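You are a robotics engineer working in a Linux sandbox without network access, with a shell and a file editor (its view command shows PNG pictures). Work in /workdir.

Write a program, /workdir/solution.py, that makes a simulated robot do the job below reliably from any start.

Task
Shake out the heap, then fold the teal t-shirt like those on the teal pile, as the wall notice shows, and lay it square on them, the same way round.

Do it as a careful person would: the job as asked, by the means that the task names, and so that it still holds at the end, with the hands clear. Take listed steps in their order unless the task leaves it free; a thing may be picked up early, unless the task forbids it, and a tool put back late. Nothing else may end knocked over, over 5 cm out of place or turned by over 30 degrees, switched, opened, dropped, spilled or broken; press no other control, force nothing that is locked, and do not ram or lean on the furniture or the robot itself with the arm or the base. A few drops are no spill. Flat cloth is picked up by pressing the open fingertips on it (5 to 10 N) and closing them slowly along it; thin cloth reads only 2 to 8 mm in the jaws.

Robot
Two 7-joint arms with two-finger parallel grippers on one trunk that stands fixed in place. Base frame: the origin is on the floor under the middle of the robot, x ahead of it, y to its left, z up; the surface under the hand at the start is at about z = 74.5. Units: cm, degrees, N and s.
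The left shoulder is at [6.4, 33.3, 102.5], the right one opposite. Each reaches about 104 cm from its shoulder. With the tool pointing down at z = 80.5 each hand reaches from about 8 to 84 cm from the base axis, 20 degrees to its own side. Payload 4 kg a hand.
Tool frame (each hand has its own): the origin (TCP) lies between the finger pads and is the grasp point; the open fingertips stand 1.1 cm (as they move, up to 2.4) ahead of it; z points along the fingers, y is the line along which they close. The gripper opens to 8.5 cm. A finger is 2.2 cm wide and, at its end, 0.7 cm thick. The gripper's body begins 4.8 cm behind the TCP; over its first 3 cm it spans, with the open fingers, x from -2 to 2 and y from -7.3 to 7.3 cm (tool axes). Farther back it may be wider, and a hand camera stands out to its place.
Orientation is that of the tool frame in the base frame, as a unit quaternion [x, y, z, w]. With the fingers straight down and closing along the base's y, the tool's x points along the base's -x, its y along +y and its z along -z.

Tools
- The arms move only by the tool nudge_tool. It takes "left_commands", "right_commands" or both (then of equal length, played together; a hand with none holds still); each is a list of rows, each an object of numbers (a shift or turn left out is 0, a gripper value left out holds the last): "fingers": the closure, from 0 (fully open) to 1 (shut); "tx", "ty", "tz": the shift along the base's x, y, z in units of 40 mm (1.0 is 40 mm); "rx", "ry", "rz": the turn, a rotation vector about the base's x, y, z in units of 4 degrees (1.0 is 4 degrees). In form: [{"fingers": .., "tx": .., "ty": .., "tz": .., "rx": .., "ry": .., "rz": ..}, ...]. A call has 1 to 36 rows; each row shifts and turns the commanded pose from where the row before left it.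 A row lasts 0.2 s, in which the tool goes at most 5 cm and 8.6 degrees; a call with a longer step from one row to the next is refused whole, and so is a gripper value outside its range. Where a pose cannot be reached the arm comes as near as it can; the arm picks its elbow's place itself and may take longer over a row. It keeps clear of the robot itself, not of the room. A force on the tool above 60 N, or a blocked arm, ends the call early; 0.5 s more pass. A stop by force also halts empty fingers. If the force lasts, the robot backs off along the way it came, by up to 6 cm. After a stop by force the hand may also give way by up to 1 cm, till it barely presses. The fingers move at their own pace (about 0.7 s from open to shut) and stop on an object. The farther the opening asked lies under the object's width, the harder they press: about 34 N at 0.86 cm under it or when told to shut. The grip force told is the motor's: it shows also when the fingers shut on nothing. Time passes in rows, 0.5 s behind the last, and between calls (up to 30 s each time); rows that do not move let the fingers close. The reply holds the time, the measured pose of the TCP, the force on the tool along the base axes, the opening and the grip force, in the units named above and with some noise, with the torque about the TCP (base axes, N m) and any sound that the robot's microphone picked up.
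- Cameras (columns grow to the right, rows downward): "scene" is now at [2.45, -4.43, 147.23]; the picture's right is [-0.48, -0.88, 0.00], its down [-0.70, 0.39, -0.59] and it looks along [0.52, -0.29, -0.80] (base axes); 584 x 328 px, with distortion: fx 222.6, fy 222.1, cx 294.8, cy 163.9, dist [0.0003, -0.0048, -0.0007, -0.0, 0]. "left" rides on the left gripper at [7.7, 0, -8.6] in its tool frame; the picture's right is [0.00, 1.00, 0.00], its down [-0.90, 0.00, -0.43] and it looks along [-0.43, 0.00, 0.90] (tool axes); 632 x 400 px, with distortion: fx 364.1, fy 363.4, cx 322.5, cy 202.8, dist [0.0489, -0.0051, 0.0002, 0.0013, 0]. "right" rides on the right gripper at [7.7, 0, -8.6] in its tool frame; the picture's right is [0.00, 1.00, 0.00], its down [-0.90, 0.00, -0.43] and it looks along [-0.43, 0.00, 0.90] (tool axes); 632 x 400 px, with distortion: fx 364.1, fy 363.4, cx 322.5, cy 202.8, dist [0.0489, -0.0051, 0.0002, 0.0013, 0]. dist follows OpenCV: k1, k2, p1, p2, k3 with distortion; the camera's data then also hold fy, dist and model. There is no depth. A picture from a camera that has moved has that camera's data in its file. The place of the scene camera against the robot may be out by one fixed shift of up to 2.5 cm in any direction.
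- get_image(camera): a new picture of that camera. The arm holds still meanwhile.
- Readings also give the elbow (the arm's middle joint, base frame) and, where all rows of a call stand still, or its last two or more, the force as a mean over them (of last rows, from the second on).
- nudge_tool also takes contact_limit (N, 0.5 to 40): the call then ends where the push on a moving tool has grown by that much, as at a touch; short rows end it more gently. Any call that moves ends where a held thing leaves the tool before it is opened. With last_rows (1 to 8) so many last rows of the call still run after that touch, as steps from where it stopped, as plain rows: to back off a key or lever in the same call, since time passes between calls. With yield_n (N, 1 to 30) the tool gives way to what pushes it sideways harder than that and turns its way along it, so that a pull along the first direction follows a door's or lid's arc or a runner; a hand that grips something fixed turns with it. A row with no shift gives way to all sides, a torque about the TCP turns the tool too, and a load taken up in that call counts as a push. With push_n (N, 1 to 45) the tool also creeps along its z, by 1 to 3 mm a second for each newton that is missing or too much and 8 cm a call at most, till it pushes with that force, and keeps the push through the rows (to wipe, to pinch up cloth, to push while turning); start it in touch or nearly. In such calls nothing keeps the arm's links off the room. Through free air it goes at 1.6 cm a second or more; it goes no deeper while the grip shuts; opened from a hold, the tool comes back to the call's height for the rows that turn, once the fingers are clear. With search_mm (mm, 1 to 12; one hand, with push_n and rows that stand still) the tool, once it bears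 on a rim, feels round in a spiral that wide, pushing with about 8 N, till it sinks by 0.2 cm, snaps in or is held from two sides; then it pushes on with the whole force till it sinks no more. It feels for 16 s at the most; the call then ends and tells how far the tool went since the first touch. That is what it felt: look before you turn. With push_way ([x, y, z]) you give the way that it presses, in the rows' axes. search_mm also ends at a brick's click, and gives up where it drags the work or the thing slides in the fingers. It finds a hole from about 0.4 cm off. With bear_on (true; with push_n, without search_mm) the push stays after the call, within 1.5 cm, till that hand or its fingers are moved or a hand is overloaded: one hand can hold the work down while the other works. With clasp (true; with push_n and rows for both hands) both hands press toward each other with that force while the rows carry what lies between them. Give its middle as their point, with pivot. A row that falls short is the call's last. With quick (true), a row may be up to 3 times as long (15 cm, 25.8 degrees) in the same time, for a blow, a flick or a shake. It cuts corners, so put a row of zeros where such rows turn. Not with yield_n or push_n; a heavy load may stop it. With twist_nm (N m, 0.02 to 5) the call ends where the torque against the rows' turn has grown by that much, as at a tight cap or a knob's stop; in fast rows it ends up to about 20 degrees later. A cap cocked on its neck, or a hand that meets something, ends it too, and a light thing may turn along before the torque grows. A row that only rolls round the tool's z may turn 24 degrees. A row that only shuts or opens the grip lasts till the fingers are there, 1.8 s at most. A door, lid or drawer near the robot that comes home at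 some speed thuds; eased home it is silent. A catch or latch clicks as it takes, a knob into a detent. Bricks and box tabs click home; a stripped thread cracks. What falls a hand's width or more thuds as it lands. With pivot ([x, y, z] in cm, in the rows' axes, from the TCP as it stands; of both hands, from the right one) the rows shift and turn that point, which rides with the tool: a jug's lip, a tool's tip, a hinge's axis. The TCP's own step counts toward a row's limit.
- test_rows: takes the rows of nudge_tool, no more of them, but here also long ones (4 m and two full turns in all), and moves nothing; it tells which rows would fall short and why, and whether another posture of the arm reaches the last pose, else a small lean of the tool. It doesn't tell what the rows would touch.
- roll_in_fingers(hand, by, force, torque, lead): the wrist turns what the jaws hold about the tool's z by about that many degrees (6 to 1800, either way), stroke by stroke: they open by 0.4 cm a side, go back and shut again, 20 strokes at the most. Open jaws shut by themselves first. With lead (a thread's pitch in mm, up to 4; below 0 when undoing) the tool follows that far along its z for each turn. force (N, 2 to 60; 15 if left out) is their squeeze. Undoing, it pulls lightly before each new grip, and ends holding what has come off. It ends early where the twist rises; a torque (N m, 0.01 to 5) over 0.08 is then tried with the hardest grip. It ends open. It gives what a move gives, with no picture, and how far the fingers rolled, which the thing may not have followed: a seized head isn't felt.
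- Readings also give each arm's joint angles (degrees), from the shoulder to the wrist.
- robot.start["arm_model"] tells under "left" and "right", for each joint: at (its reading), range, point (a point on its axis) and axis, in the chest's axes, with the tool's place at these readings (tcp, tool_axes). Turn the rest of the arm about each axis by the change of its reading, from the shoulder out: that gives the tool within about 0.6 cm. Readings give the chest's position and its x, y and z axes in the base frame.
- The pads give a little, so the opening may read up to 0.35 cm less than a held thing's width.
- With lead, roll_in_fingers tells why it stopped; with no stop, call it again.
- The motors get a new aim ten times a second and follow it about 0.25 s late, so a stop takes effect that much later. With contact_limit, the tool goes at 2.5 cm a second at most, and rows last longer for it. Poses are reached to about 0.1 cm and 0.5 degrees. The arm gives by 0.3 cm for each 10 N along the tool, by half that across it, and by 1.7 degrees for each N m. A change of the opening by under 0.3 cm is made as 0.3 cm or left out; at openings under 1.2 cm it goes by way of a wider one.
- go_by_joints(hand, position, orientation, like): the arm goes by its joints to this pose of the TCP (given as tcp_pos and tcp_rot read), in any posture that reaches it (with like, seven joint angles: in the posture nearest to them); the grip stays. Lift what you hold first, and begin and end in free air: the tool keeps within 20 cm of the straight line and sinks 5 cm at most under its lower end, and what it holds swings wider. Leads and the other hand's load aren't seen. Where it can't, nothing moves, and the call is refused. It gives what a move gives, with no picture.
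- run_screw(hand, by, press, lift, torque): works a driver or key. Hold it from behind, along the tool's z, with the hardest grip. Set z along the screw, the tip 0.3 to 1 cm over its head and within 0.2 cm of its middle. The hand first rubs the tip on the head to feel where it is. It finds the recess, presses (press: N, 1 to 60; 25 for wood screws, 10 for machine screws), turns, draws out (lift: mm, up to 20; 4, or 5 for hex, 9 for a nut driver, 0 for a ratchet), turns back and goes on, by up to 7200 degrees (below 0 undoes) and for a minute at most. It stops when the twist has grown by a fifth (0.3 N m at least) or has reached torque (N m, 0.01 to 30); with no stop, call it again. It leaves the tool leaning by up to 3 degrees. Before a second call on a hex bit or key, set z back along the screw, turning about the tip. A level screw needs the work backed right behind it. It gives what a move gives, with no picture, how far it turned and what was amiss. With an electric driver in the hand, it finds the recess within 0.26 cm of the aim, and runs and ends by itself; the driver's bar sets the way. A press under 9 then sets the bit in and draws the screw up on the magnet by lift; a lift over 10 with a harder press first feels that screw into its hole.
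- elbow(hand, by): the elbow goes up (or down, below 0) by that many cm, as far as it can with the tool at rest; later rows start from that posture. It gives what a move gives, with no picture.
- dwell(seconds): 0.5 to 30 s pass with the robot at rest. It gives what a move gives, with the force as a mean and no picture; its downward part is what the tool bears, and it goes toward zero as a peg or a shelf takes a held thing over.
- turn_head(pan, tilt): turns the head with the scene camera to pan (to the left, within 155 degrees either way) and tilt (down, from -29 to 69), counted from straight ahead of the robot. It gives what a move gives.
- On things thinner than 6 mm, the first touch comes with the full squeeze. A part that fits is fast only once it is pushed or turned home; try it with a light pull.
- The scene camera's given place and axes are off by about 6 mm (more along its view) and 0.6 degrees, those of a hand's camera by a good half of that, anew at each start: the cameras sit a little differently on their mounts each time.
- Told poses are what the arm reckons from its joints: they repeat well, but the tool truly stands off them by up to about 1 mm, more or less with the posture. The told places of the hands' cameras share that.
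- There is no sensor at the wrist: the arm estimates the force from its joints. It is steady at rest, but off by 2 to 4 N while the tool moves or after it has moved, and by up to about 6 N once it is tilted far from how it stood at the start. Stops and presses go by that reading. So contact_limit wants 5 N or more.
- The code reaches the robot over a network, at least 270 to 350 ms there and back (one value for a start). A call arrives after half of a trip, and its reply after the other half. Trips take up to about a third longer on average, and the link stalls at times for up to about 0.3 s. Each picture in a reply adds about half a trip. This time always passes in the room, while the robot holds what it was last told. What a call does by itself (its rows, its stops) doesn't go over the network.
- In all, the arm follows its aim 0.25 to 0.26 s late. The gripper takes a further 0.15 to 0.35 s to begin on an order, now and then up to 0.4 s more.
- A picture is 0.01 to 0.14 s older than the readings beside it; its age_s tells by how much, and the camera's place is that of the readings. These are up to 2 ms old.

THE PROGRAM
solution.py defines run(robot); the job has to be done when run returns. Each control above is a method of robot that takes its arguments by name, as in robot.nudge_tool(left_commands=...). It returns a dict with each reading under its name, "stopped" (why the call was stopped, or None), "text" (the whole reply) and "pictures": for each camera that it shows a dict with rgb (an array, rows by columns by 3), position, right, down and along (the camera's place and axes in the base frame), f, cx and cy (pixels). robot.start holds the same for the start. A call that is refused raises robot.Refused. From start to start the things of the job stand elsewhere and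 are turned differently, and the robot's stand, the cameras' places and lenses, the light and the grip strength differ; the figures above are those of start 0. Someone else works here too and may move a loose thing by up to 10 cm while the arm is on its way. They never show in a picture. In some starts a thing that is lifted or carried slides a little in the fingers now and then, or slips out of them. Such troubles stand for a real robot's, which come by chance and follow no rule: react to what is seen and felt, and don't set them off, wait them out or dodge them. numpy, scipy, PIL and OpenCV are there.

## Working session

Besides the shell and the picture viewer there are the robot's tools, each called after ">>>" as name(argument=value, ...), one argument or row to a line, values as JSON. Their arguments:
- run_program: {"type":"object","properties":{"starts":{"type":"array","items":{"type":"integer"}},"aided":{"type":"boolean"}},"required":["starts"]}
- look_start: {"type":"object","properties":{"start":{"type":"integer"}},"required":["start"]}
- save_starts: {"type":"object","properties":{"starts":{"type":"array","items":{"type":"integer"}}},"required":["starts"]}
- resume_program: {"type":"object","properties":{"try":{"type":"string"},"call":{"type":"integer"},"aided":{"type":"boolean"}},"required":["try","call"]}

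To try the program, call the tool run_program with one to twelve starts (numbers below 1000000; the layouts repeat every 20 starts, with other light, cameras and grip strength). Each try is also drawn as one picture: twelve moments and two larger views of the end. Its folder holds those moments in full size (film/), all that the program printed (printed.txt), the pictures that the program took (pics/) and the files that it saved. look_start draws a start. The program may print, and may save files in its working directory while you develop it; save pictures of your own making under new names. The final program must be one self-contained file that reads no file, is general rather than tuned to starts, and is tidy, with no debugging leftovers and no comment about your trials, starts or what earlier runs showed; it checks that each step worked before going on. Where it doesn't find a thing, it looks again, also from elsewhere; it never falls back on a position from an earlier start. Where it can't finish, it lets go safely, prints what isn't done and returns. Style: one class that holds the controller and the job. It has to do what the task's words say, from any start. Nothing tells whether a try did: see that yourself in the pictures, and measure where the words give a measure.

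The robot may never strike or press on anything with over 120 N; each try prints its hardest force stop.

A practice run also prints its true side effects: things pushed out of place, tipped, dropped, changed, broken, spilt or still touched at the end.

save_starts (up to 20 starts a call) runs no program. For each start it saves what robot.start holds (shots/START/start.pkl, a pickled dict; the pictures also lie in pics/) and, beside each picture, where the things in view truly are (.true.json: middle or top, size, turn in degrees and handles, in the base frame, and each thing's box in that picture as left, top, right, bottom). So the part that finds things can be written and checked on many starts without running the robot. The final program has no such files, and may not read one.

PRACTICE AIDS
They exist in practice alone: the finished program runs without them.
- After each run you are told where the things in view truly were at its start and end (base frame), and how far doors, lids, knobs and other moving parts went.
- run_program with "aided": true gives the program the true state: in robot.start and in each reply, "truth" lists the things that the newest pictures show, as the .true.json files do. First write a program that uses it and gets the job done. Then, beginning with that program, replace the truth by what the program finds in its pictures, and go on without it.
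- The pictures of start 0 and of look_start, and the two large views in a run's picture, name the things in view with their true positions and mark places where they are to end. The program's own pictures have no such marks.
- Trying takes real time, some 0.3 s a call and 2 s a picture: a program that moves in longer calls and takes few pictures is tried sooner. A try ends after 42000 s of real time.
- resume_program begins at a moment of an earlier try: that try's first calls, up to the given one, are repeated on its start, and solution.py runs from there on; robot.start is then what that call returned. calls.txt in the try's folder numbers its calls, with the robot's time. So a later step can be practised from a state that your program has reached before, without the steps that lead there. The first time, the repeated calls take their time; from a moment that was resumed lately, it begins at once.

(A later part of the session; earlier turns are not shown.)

View /workdir/dev/o.png

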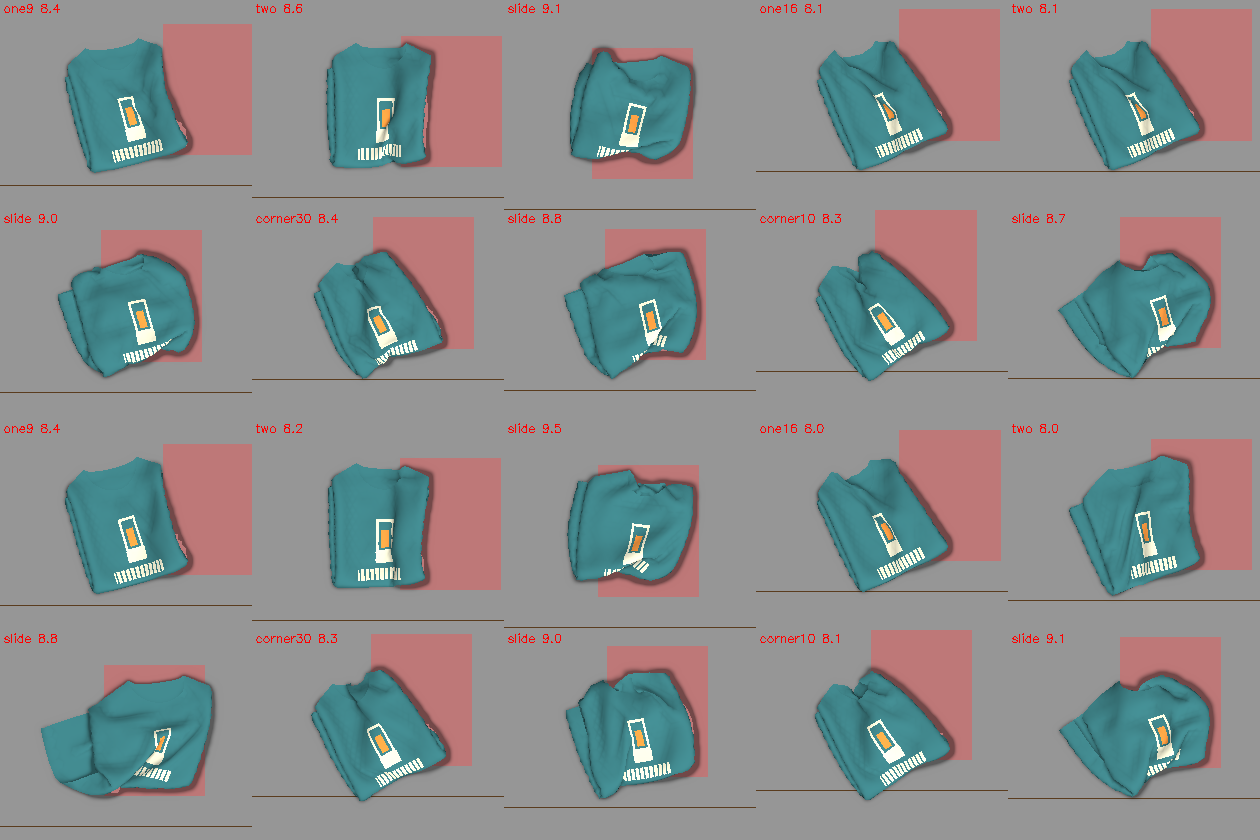

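```bash
cd /workdir; ls dev; ls runs
```

```text
__pycache__
a.pkl
a.png
a123.png
a456.png
af.pkl
b.pkl
b.png
b123.png
b456.png
batch.t0
bf.pkl
bot.py
cloth.py
dry.py
exp006.py
exp019.py
exp020.py
exp021.py
geo.py
hands.py
ix.py
jit.py
kin.py
lib.py
mock.py
mont.py
o.png
o2.png
per.py
r.png
r2.pkl
r3.pkl
r4.pkl
render.py
run2.sh
s.png
s2.pkl
s3.pkl
s4.pkl
t1.py
t10.py
t11.py
t12.py
t13.py
t14.py
t15.py
t2.py
t3.py
t4.py
t5.py
t6.py
t7.py
t8.py
t9.py
tl.py
tm.py
tv.py
two.sh
002_start1
003_start0
004_start0
005_start0
005_start1
005_start10
005_start11
005_start2
005_start3
005_start4
005_start5
005_start6
005_start7
005_start8
005_start9
006_start0
007_start0
008_start0
009_start0
010_start0
011_start0
012_start0
013_start0
014_start0
015_start0
016_start0
017_start0
018_start0
019_start0
020_start0
021_start0
```

```bash
cd /workdir/dev; cat bot.py; echo ------; cat per.py
```

```text
"""harness; pose = [u, v, height of the shut fingertips over the table, lean azimuth, tilt, roll]"""
import sys,time,os,json
sys.path.insert(0,'/workdir/dev')
from per import *
SH={L:np.array([-28.1,-19,28.]),R:np.array([19.6,27.8,28.])}
def radial(h,p): return np.degrees(np.arctan2(p[1]-SH[h][1],p[0]-SH[h][0]))
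def rot(P): return tool(*P[3:6])
def tcp(P): return T(P[0],P[1],P[2]+ZT)-2.4*rot(P)[:,2]
def ahead(gap): return 2.4-1.3*(gap/8.5)**2.6
def strain(h,p,az,tilt):
    a,t=np.radians(az),np.radians(tilt); z=np.stack(np.broadcast_arrays(np.sin(t)*np.cos(a),np.sin(t)*np.sin(a),-np.cos(t)),-1)
    w=np.asarray(p[:3])-33.35*z-SH[h]; r=np.hypot(w[...,0],w[...,1]); d=np.hypot(r,w[...,2])
    j4=np.arccos(np.clip((d*d-42.08**2-31.44**2)/(2*42.08*31.44),-1,1)); j2=np.arctan2(r,w[...,2])-np.arctan2(31.44*np.sin(j4),42.08+31.44*np.cos(j4))
    f=j2+j4; fore=np.stack([np.sin(f)*w[...,0]/r,np.sin(f)*w[...,1]/r,np.cos(f)],-1)
    j6=np.degrees(np.arccos(np.clip((fore*z).sum(-1),-1,1))); under=(np.cos(f)*(z[...,0]*w[...,0]+z[...,1]*w[...,1])/r-np.sin(f)*z[...,2])
    j6=np.where(under<0,-j6,j6)
    return 20*np.maximum(0,d-71.5)+6*np.maximum(0,np.degrees(j4)-141)+3*np.maximum(0,10-j6)+3*np.maximum(0,j6-105)+3*np.maximum(0,12-r)
TS=np.arange(-60,140,.5)
def lean(h,P): return TS[np.argmin(np.abs(TS-P[4])+strain(h,P,P[3],TS))]
def stance(h,p,close,z=0.,tilt=0,near=None,w=1.):
    """pose with level fingertips over p that closes as nearly as can be along azimuth close"""
    p=np.array([p[0],p[1],z]); rad=radial(h,p)
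    if not tilt and strain(h,p,rad,0.)<3: P=np.r_[p,rad,0,-((close-rad)%180-90)]
    else:
        D,Tt=np.meshgrid(np.arange(-70,71,2.),np.arange(0,66,1.)); err=np.abs((close-rad-D)%180-90)
        k=np.argmin(w*err+.7*np.abs(Tt-tilt)+strain(h,p+[0,0,.8],rad+D,Tt)); P=np.r_[p,rad+D.flat[k],Tt.flat[k],0]
    a,t=np.radians(P[3:5]); P[:3]+=[*(.8*np.cos(t)*min(1,P[4]/15)*np.array([np.cos(a),np.sin(a)])),1.1*np.sin(t)]
    if near is not None and P[4]==0: P[5]+=180*np.round((P[3]-P[5]-near[3]+near[5])/180)
    return P
def up(P,dz): return np.r_[P[:2],P[2]+dz,P[3:]]
def arc(S0,S1,h,shape=((.1,.4),(.4,1),(.6,1),(.88,.5),(1,0))): return [up(S0+(S1-S0)*f,h*k) for f,k in shape]
class Bot:
    strict=True
    def __init__(s,robot):
        s.r=robot; s.last=robot.start; s.t0=time.time(); s.out=open('log.txt','w'); s.P={}; s.begin()
        for h in (L,R): s.sync(h)
    def log(s,*a): print(*a,file=sys.stdout if DRY else s.out,flush=True)
    def tip(s,h): return toT(s.last[h+'_tcp_pos']+2.4*Rot.from_quat(s.last[h+'_tcp_rot']).as_matrix()[:,2])-[0,0,ZT]
    def sync(s,h):
        p=s.tip(h); M=Rot.from_quat(s.last[h+'_tcp_rot']).as_matrix(); z=toT(M[:,2]); tilt=np.degrees(np.arccos(np.clip(-z[2],-1,1))); daz=(np.degrees(np.arctan2(z[1],z[0]))-radial(h,p)+180)%360-180
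        if tilt<2: daz=tilt=0
        if abs(daz)>110: daz=daz%360-180; tilt=-tilt
        M=tool(radial(h,p)+daz,tilt).T@M; s.P[h]=np.r_[p,radial(h,p)+daz,tilt,np.degrees(np.arctan2(M[1,0],M[0,0]))]
    def state(s,tag=''):
        r=s.last; o=f"[{r['t']:.1f}|{time.time()-s.t0:.0f}] {tag}"
        for h in (L,R): o+=f" {h[0].upper()}{s.tip(h)} F{toT(r[h+'_ft_force']).round().astype(int)} g{r[h+'_finger_gap']:.2f} q{','.join(str(round(x)) for x in r[h+'_joint angles'])}"
        for l in r['text'].split('\n'):
            if l and not l.startswith(('t:','left_','right_','chest','head pan','stops so far','taken')) and 'allow a turn' not in l: o+='\n   ! '+l[:200]
        s.log(o)
    def trace(s,W,step=4.8,turn=8.):
        fine={}; n=max(map(len,W.values()))
        for h,w in W.items():
            o=[s.P[h]]
            for P in w: o.append(np.r_[P,o[-1][len(P):]])
            o=[o[0]]*(n+1-len(o))+o; fine[h]=np.vstack([o[:1]]+[np.linspace(a,b,17)[1:] for a,b in zip(o,o[1:])])
            for P in fine[h][1:]: P[4]=lean(h,P)
            s.P[h]=np.r_[fine[h][-1]]
        cost=0
        for h,Fh in fine.items():
            Q=Rot.from_matrix([rot(P) for P in Fh]); cost=np.maximum(cost,np.maximum(np.linalg.norm(np.diff([tcp(P) for P in Fh],axis=0),axis=1)/step,np.degrees((Q[1:]*Q[:-1].inv()).magnitude())/turn))
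        c=np.r_[0,np.cumsum(cost+1e-9)]; t=np.linspace(0,c[-1],int(np.ceil(c[-1]))+1)[1:]
        return {h:[np.array([np.interp(x,c,Fh[:,k]) for k in range(6)]) for x in t] for h,Fh in fine.items()}
    def begin(s): s.q={L:[],R:[]}; return s
    def add(s,tr,gap={}):
        n=len(next(iter(tr.values())))
        for h in (L,R): s.q[h]+=[(tr[h][i] if h in tr else None,gap.get(h)) for i in range(n)]
        return s
    def go(s,left=None,right=None,step=4.8,turn=8.,gap={}):
        return s.add(s.trace({h:(w if np.ndim(w[0]) else [w]) for h,w in ((L,left),(R,right)) if w is not None},step,turn),gap)
    def hold(s,n=1): return s.add({L:[None]*n})
    def creep(s,gap,n,d=(0,0,.05)):
        """short rows during which the fingers go to these gaps"""
        tr={h:[s.P[h]+np.r_[d,0,0,0]*k for k in range(1,n+1)] for h in gap}
        for h in gap: s.P[h]=tr[h][-1]
        return s.add(tr,gap)
    def pinch(s,S,gap=4.,via={},deep=.2,over=7,lift=.02):
        S={h:up(P,-(2.4-ahead(gap))*np.cos(np.radians(P[4]))) for h,P in S.items()}
        s.go(**{h:via.get(h,[])+[up(S[h],over),up(S[h],2)] for h in S},gap={h:gap for h in S}).hold(0 if over>3 else 3).go(**{h:up(S[h],-deep) for h in S},step=1.5).play('down')
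        return s.creep({h:0 for h in S},5,(.03,.03,lift))
    def grab(s,S,gap=4.5,via={},rise=2.,deep=.3,lift=.02):
        for k in range(3):
            s.pinch(S,gap+1.5*k,via if k==0 else {},deep,7 if k==0 else 2.5,lift).go(**{h:up(S[h],rise) for h in S}).play('pinch')
            S={h:P for h,P in S.items() if s.gap(h)<.15}
            if not S: return s
        raise Halt()
    def play(s,tag='',**kw):
        n=len(s.q[L]); k=-(-n//36); ok=True
        for part in np.array_split(np.arange(n),k):
            a={}
            for h in (L,R):
                q=[s.q[h][i] for i in part]
                if all(P is None and g is None for P,g in q): continue
                p0=np.array(s.last[h+'_tcp_pos']); R0=Rot.from_quat(s.last[h+'_tcp_rot']).as_matrix(); rows=[]
                for P,g in q:
                    row={'tx':0.}
                    if P is not None:
                        d=tcp(P)-p0; w=np.degrees(Rot.from_matrix(rot(P)@R0.T).as_rotvec()); m=3 if kw.get('quick') else 1
                        d*=min(1,4.98*m/(np.linalg.norm(d)+1e-9)); w*=min(1,8.55*m/(np.linalg.norm(w)+1e-9))
                        row=dict(zip(('tx','ty','tz','rx','ry','rz'),map(float,np.r_[d,w]/4))); p0=p0+d; R0=Rot.from_rotvec(np.radians(w)).as_matrix()@R0
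                    if g is not None: row['fingers']=float(1-g/8.5)
                    rows.append(row)
                a[h+'_commands']=rows
            s.last=s.r.nudge_tool(**a,**kw); s.state(f'{tag}({len(part)})')
            if s.last['stopped'] or 'out of reach' in s.last['text']:
                ok=False; [s.sync(h) for h in (L,R)]
                if s.strict and 'contact_limit' not in kw: raise Halt()
                break
        s.begin(); return ok
    def head(s,pan,tilt): s.last=s.r.turn_head(pan=pan,tilt=tilt)
    def pic(s,c):
        r=s.r.get_image(camera=c); tr=r.get('truth')
        for t in (tr['things'] if isinstance(tr,dict) else tr or []):
            if 'own_corners' in t and 'folded' not in t['name']: s.truth=toT(t['own_corners'])-[0,0,ZT]; s.neck=toT(t['neck']); s.log('   truth',s.truth.round(1).tolist(),'neck',toT(t['neck'])-[0,0,ZT],'open',t['lies_open'],'top',round(t['top_z']-ZT,1))
        return r['pictures'][c]
    def gap(s,h): return s.last[h+'_finger_gap']
def main(robot,f):
    c=Bot(robot); c.state('start '+time.strftime('%H:%M:%S'))
    try: f(c)
    except Halt: c.log('halted')
    finally: json.dump({k:np.asarray(v).tolist() for k,v in c.last.items() if 'joint angles' in k or 'gap' in k},open('end.json','w'))
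------
from ix import *
PX=4.; BOX=(-66,100,36,121)
GV,GU=np.meshgrid(np.arange(BOX[2],BOX[3],1/PX),np.arange(BOX[0],BOX[1],1/PX),indexing='ij')
HEM,PIT,CUFF,TIP,MID,SHO,NECK=(22.4,0),(22.6,40),(26.2,37.3),(35.4,48),(28.6,55),(20.5,60.6),(7.8,67)
def along(poly,step=1.):
    P=np.array(poly,float); s=np.r_[0,np.cumsum(np.linalg.norm(np.diff(P,axis=0),axis=1))]; t=np.arange(step/2,s[-1],step)
    return np.stack([np.interp(t,s,P[:,k]) for k in (0,1)],1)
def place(pose,pts):
    pose=np.asarray(pose,float); pts=np.asarray(pts,float); a=np.radians(pose[...,2:3]); c,s=np.cos(a),np.sin(a)
    o=np.stack([pose[...,0:1]+c*pts[...,0]-s*pts[...,1],pose[...,1:2]+s*pts[...,0]+c*pts[...,1]],-1)
    return o[...,0,:] if pts.ndim==1 else o
class View:
    def __init__(s,p,z=ZT+.4,cam='right',gap=8.5):
        s.p=p; uv=project(p,GU[...,None]*U+GV[...,None]*V+z*Z).astype(np.float32); rm=lambda im:cv2.remap(im,uv[...,0],uv[...,1],cv2.INTER_LINEAR)
        s.rgb=rm(p['rgb']); t=tealness(p['rgb']); ok=np.ones(t.shape,np.float32)
        if cam!='scene':
            for sg in (-1,1):
                P=np.array([[x,sg*(gap/2+y),zz] for x in(-1.3,1.3) for y,zz in((-.15,2.5-1.3*(gap/8.5)**2.6),(1.2,2.5-1.3*(gap/8.5)**2.6),(-.15,-3),(2.2,-1.5),(4.5,-5))])-[7.7,0,-8.6]
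                q=P@np.array([[0,1,0],[-.9,0,-.43],[-.43,0,.9]]).T; cv2.fillConvexPoly(ok,cv2.convexHull((q[:,:2]/q[:,2:]*p['f']+[p['cx'],p['cy']]).astype(np.int32)),0)
            ok=cv2.erode(ok,np.ones((9,9))); ok[:3]=0
        s.seen=rm(ok)>.99; s.t=rm(t); s.base=np.percentile(s.t[s.seen&(GV>50)],15)
        m=ndi.binary_opening((s.t>s.base+.3)&s.seen,iterations=1); s.teal=m
        idx=ndi.distance_transform_edt(~s.seen,return_distances=False,return_indices=True); s.all=ndi.binary_fill_holes(m[tuple(idx)]&(ndi.distance_transform_edt(~s.seen)<6*PX)|m)
    def pick(s,near):
        lab,n=ndi.label(s.all); big=np.isin(lab,np.nonzero(np.bincount(lab.ravel())>40*PX*PX)[0][1:]); k=np.argmin(np.where(big,np.hypot(GU-near[0],GV-near[1]),1e9)); s.mask=lab==lab.flat[k]
        s.sdf=ndi.gaussian_filter((ndi.distance_transform_edt(~s.mask)-ndi.distance_transform_edt(s.mask)+np.where(s.mask,.5,-.5))/PX,1); s.g=np.gradient(s.sdf,1/PX)[::-1]
        c=max(cv2.findContours(s.mask.astype(np.uint8),cv2.RETR_EXTERNAL,cv2.CHAIN_APPROX_NONE)[0],key=len)[:,0]/PX+[BOX[0],BOX[2]]; s.rim=along(np.r_[c,c[:1]],.5); s.pts=np.c_[GU[s.mask&s.seen],GV[s.mask&s.seen]]; return s
    def at(s,f,P): return ndi.map_coordinates(f,[(P[...,1]-BOX[2])*PX,(P[...,0]-BOX[0])*PX],order=1,mode='nearest')
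    def fit(s,pts,guesses,tol=.8):
        Q=np.atleast_2d(np.array(guesses,float)); seen=s.seen.astype(np.float32)
        for sc in (4,3,2,2,1.5,1,1,tol,tol,tol):
            P=place(Q,pts); r=s.at(s.sdf,P); gx,gy=s.at(s.g[0],P),s.at(s.g[1],P); d=P-Q[:,None,:2]; k=s.at(seen,P)>.9
            J=np.stack([gx,gy,np.radians(gy*d[...,0]-gx*d[...,1])],-1); w=k/(1+(r/sc)**2)**2
            Q=Q-np.linalg.solve(np.einsum('gp,gpi,gpj->gij',w,J,J)+np.diag([.2,.2,.02]),np.einsum('gp,gpi,gp->gi',w,J,r)[...,None])[...,0]
        P=place(Q,pts); r=s.at(s.sdf,P); k=s.at(seen,P)>.9; d=P-place(Q,np.array([0,35.]))[:,None]; out=(s.at(s.g[0],P)*d[...,0]+s.at(s.g[1],P)*d[...,1])/np.linalg.norm(d,axis=2)>-.6
        score=(k*out*np.exp(-(r/tol)**2/2)).sum(1)/np.maximum(k.sum(1),.7*len(pts)); b=np.argmax(score)
        return Q[b],score[b]
    def sleeve(s,side):
        m=np.array([side,1]); pts=along([CUFF,TIP,MID,SHO,NECK])*m; a,b=np.array(TIP)*m,np.array(SHO)*m; G=[]
        for i in range(0,len(s.rim),4):
            d=s.rim[(i-side*39)%len(s.rim)]-s.rim[i]; ang=np.degrees(np.arctan2(d[1],d[0])-np.arctan2(*(b-a)[::-1])); G.append([*(s.rim[i]-place([0,0,ang],a)),ang])
        return s.fit(pts,G,.6)
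    def draw(s,*polys,box=(-66,60),sc=1.25):
        im=np.clip(s.rgb[...,::-1]*1.2*np.where(s.seen,1,.5)[...,None],0,255).astype(np.uint8); im=cv2.resize(im,None,fx=sc,fy=sc); f=lambda P:(((np.asarray(P)-[BOX[0],BOX[2]])*PX+.5)*sc).astype(np.int32)
        cv2.polylines(im,[f(s.rim)],True,(0,0,255),1)
        for P in polys:
            for q in f(P).reshape(-1,2): cv2.circle(im,tuple(map(int,q)),1,(0,255,255),-1)
        return im[::-1,int((box[0]-BOX[0])*PX*sc):int((box[1]-BOX[0])*PX*sc)]
if __name__=='__main__':
    ims=[]
    for f,near in (('010_start0/pics/033_right',(0,85)),('012_start0/pics/045_right',(0,85)),('013_start0/pics/056_right',(0,85)),('015_start0/pics/030_right',(0,75))):
        t=time.time(); v=View(load(f'/workdir/runs/{f}.png'),cam=f.split('_')[-1]).pick(near); o=[]
        for side in (1,-1):
            q,sc=v.sleeve(side); print(f,side,q,round(sc,2),round(v.base,2),round(time.time()-t,2)); o.append(place(q,along([CUFF,TIP,MID,SHO,NECK])*[side,1]))
        ims.append(v.draw(*o))
    cv2.imwrite('o.png',np.vstack([np.hstack(ims[:2]),np.hstack(ims[2:])]))
```

```bash
cd /workdir/dev; cat exp019.py; echo ------; cat exp020.py; echo ------; cat exp021.py
```

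```text
import sys; sys.path.insert(0,'/workdir/dev')
from bot import *
def look(c,u,via=[]): return via+[[u,77.5,53,90,25,0]]
def job(c):
    a,b=np.array([-15.8,51.2]),np.array([-21.3,103.4]); D=np.linalg.norm(a-b)-.7
    S={L:stance(L,a,0,tilt=20),R:stance(R,b,10,tilt=40)}; c.log(S,D)
    c.grab(S,4.5,via={R:[[-16,92,28,100,35,0]]},rise=3); c.pic(R)
    def pair(l,ru,rz,az,tilt): return [ru,l[1]+np.sqrt(D*D-(ru-l[0])**2-(rz-l[2])**2),rz,az,tilt,0]
    Ls=[[-8,53,25,80,30,0],[5,54,52,72,50,0],[17,54,59,66,55,0]]; Rs=[pair(l,*x) for l,x in zip(Ls,((-12,30,100,45),(8,60,92,65),(36,66,85,70)))]
    c.go(left=Ls,right=Rs).play('lift'); c.pic('scene')
    F=np.array([-11,50.3,0]); xl,xr=20.5,25.
    Ls=[[17,52.5,43,68,45,0],[-17,52.3,9,85,20,0],[-11-xl+.5,52.3,3.5,90,20,0]]; Rs=[pair(l,*x) for l,x in zip(Ls,((20,49,88,55),(-19,12,100,45),(-11-xr+1,4.5,112,50)))]
    c.go(left=Ls,right=Rs).play('lay'); c.pic('scene'); c.pic(L)
    EL=np.r_[-11-(29.8-xl),52.3,2.2,90,20,0]; ER=np.r_[-11-(29.8-xr),Rs[-1][1]-.3,2.2,98,42,0]
    c.go(left=arc(c.P[L],EL,2.5),right=arc(c.P[R],ER,5.5),step=3.5).creep({L:3.5,R:3.5},4,(.15,0,.1)).go(left=up(c.P[L],7),right=up(c.P[R],7))
    c.go(left=[[-28,45,14,85,20],[-34,38,16,85,15]],right=look(c,-4,[[-10,92,28,95,32]]),gap={R:8.5}).play('fold'); p=c.pic(R)
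    if not DRY:
        v=View(p).pick((-10,80)); T0=along([(12,0),HEM,PIT,CUFF,TIP,MID,SHO,NECK]); F,sc=v.fit(T0,[F+[du,0,da] for du in(-3,0,3) for da in(-4,0,4)]); c.log('fit',F,sc)
        cv2.imwrite('fit.png',v.draw(place(F,T0),sc=2))
        def corner(q,d):
            q=place(F,np.array(q)); d=place([0,0,F[2]],np.array(d)/np.hypot(*d)); r=v.rim[np.linalg.norm(v.rim-q,axis=1)<6]; return r[np.argmax(r@d)],d
        e,d=corner(HEM,(1,-1)); a=e-2.5*d; e,d=corner(TIP,(1,0)); b=e-3*d; c.log(a,b)
    else: a,b=place(F,np.array([[20.6,1.9],[32.6,48.3]]))
    a[1]=max(a[1],49.8); ex=place([0,0,F[2]],np.array([1.,0])); m=lambda q:q-ex*2*((q-F[:2])@ex-14.9)
    S={L:stance(L,a,F[2]),R:stance(R,b,F[2],tilt=20)}; c.log(S)
    c.grab(S,4.5,via={L:[[-10,48,14,80,15,0]],R:[[10,88,28,88,25,0]]},rise=1.5)
    EL=stance(L,m(a),F[2],z=2,near=S[L]); ER=stance(R,m(b),F[2],z=2.4,tilt=20); c.log(EL,ER)
    c.go(left=arc(c.P[L],EL,3),right=arc(c.P[R],ER,9.5),step=3.5).creep({L:3.5,R:3.5},4,(-.15,0,.1)).go(left=up(c.P[L],7),right=up(c.P[R],7))
    c.go(left=[[-18,45,14,80,20,0],[-34,38,16,85,15,0]],right=look(c,-11,[[-11,90,28,95,30,0]]),gap={R:8.5}).play('fold'); c.pic(R); c.pic('scene')
def run(robot): main(robot,job)
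------
import sys; sys.path.insert(0,'/workdir/dev')
from bot import *
def look(c,u,via=[]): return via+[[u,70,50,90,20,0]]
def rect(c,near,z=1.2):
    p=c.pic(R)
    if DRY: return np.array([-9,67.,0]),29.5,37.
    v=View(p,ZT+z).pick(near); (x,y),(w,h),a=cv2.minAreaRect(v.rim.astype(np.float32))
    if abs((a+90)%180-90)>45: w,h,a=h,w,a-90
    F=np.array([x,y,(a+90)%180-90]); c.log('rect',F,round(w,1),round(h,1)); return F,w,h
def job(c):
    S={L:np.array([-22,51.8,.3,88,0,-92]),R:np.array([3,52,.3,125,0,-55])}
    c.grab(S,5.5,via={R:[[-3,60,25,120,10,-40]]},rise=2)
    c.go(left=[[-22,44,8],[-22,31,19]],right=[[3,44,8,140,0,-40],[3,31,19,160,0,-20]],step=4).play('pull'); c.pic('scene')
    top=c.neck[1]+1.8 if not DRY else 86.; x=min(top-10.5,77); c.log('top',top,x)
    c.go(left=[[-22,47,23,88,5],[-22,x-14,14,87,30],[-22,x,3.6,86,50]],right=[[3,47,23,135,0,-45],[3,x-14,14,115,0,-65],[3,x,3.2,110,0,-70]],step=3.5).play('fold'); c.pic('scene')
    c.creep({L:3,R:3.5},4,(0,.15,.15)).go(left=up(c.P[L],6)+[-1,.5,0,0,0,0],right=up(c.P[R],7)+[0,1,0,0,0,0])
    c.go(left=[[-30,60,16,88,35,-60],[-36,38,16,85,15,0]],right=look(c,-9,[[-2,73,28,100,10,-40]]),gap={R:8.5}).play('off'); F,w,h=rect(c,(-9,67)); c.pic('scene')
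    q=place(F,np.array([w/2-2.2,1.])); P=np.r_[q,1.2-1.3,110,0,110-180-F[2]]
    c.go(right=[up(P,20)+[-5,0,0,-10,8,30],up(P,6),up(P,1.2)]).play('over')
    c.go(right=up(P,-.9),step=.5).play('touch',contact_limit=6); c.log(c.last['text'][-400:]); c.sync(R)
    c.go(right=c.P[R]+[4,0,0,0,0,0],step=1).go(right=c.P[R]+[12,0,0,0,0,0],step=2.5).play('slide',push_n=7); c.sync(R); c.pic('scene')
    c.go(right=look(c,5,[up(c.P[R],8)])).play('look'); rect(c,(5,67))
def run(robot): main(robot,job)
------
import sys; sys.path.insert(0,'/workdir/dev')
from bot import *
def look(c,u,via=[],v=70): return via+[[u,v,50,np.clip(radial(R,(u,v))+5,65,90),20,0]]
def rect(p,near,z=1.2,c=None,dry=None):
    if DRY: return np.array(dry[0],float),dry[1],dry[2]
    v=View(p,ZT+z).pick(near); F=None
    best=min((np.ptp(q[:,0])*np.ptp(q[:,1])*0+np.prod(np.diff(np.percentile(q,[4,96],axis=0),axis=0)),a) for a in np.arange(-30,30,.5) for q in [place([0,0,-a],v.rim)])
    q=place([0,0,-best[1]],v.rim); lo,hi=np.percentile(q,[8,1.5],axis=0)[[0,1],[0,1]],np.percentile(q,[92,98.5],axis=0)[[0,1],[0,1]]
    F=np.r_[place([0,0,best[1]],(lo+hi)/2),best[1]]; c.log('rect',F,hi-lo); return F,*(hi-lo)
def job(c):
    P=stance(R,(-9,108),0,z=.4-1.3*.9,tilt=25)
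    c.go(right=[[-10,100,20,95,28,0],up(P,3)]).go(right=P,step=1.7).play('down'); c.go(right=P+[0,3.2,0,0,0,0],step=1.1).play('slide',push_n=7); c.sync(R)
    c.go(right=[up(c.P[R],8),[-9,64,36,95,15,0]]).play('look'); p=c.pic(R)
    if DRY: a,b=np.array([-22,53.]),np.array([3,52.5])
    else:
        v=View(p).pick((-9,70)); m=v.pts[v.pts[:,1]<62]; ul,ur=np.percentile(m[:,0],[1,99]); a,b=[np.array([x,np.percentile(m[np.abs(m[:,0]-x)<1.2,1],2)+1.]) for x in (ul+2,ur-2)]; c.log(a,b)
    S={L:np.r_[a,.25,88,0,-92],R:np.r_[b,.25,125,0,-55]}
    c.grab(S,4.5,via={R:[[-3,58,22,120,5,-45]]},rise=2); c.pic(L); c.pic(R)
    c.go(left=[[a[0],44,8],[a[0],27,18]],right=[[b[0],44,8,140,0,-40],[b[0],27,18,178,0,-2]],step=4.5).play('pull'); c.pic('scene')
    top=c.neck[1]+1.8 if not DRY else 83.; x=min(top-11.5,74); c.log('top',top,x)
    c.go(left=[[a[0],44,21,88,5],[a[0],x-14,13,87,28],[a[0],x,3.4,86,45]],right=[[b[0],44,21,140,0,-40],[b[0],x-14,13,115,0,-65],[b[0],x,3,110,0,-70]],step=3.5)
    c.creep({L:3,R:3.5},4,(0,.1,.1)).play('fold'); c.pic(L); c.pic(R)
    c.go(left=[c.P[L]+[0,2,1.2,0,0,0],c.P[L]+[0,4,5,0,0,0]],right=[c.P[R]+[0,4,0,0,0,0],c.P[R]+[0,7,4,0,0,0]],step=2)
    c.go(left=[[-30,62,16,88,35,-60],[-36,38,16,85,15,0]],right=look(c,-9,[[-2,73,28,100,10,-40]],66),gap={R:8.5}).play('off'); F,w,h=rect(c.pic(R),(-9,67),c=c,dry=((-9,66,0),30,36))
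    PILE=np.array([65.7,76.2,-4]); d=7; G=np.r_[place(PILE,np.array([-14.3-d-w/2,0])),PILE[2]]; q=np.array([w/2-2.2,-1.])
    P=np.r_[place(F,q),-.35,110,0,110-180-F[2]]; E=np.r_[place(G,q),-.35,65,0,65-180-G[2]]
    c.go(right=[up(P,20)+[-5,0,0,-10,8,30],up(P,3)]).go(right=P,step=1.7).play('over')
    c.hold(1).go(right=P+(E-P)*.04).go(right=E,step=4).play('slide',push_n=7); c.sync(R)
    c.go(right=look(c,45,[up(c.P[R],8)],68)).play('look'); p=c.pic(R); F,w,h=rect(p,G[:2],c=c,dry=(G,30,36)); PILE=rect(p,PILE[:2],3.9,c,(PILE,28.6,37.2))[0]
    q=place(F,np.array([-w/2+1.2,-1.5])); S={R:np.r_[q,.48,F[2],8,-90]}
    c.grab(S,5.5,via={R:[[25,74,25,30,10,-55]]},rise=2,deep=.2,lift=.08); c.pic(R)
    xs=place([0,0,-PILE[2]],q-PILE[:2])[0]; xe=14.3-3.1; W=lambda x,z,t:np.r_[place(PILE,np.array([x,-1.5])),z,PILE[2],t,-90]
    c.go(right=[W(xs+3,6,5),W(xs+12,13,0),W(xs+w-4,19,0)],step=3.5).play('roll'); c.pic('scene')
    c.go(right=[W(xs+w+12,18,0),W(xe-5,9.5,5),W(xe,6,10)],step=3.5).creep({R:4},4,(.1,0,.05)).play('lay'); c.pic('scene'); c.pic(R)
    c.go(right=[W(xe+4,6.2,15),W(xe+6,11,18)],step=2).go(right=look(c,58,[[70,73,28,30,18,-40]],68),gap={R:8.5}).play('off'); rect(c.pic(R),PILE[:2],5,c,(PILE,0,0)); c.pic('scene')
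def run(robot): main(robot,job)
```

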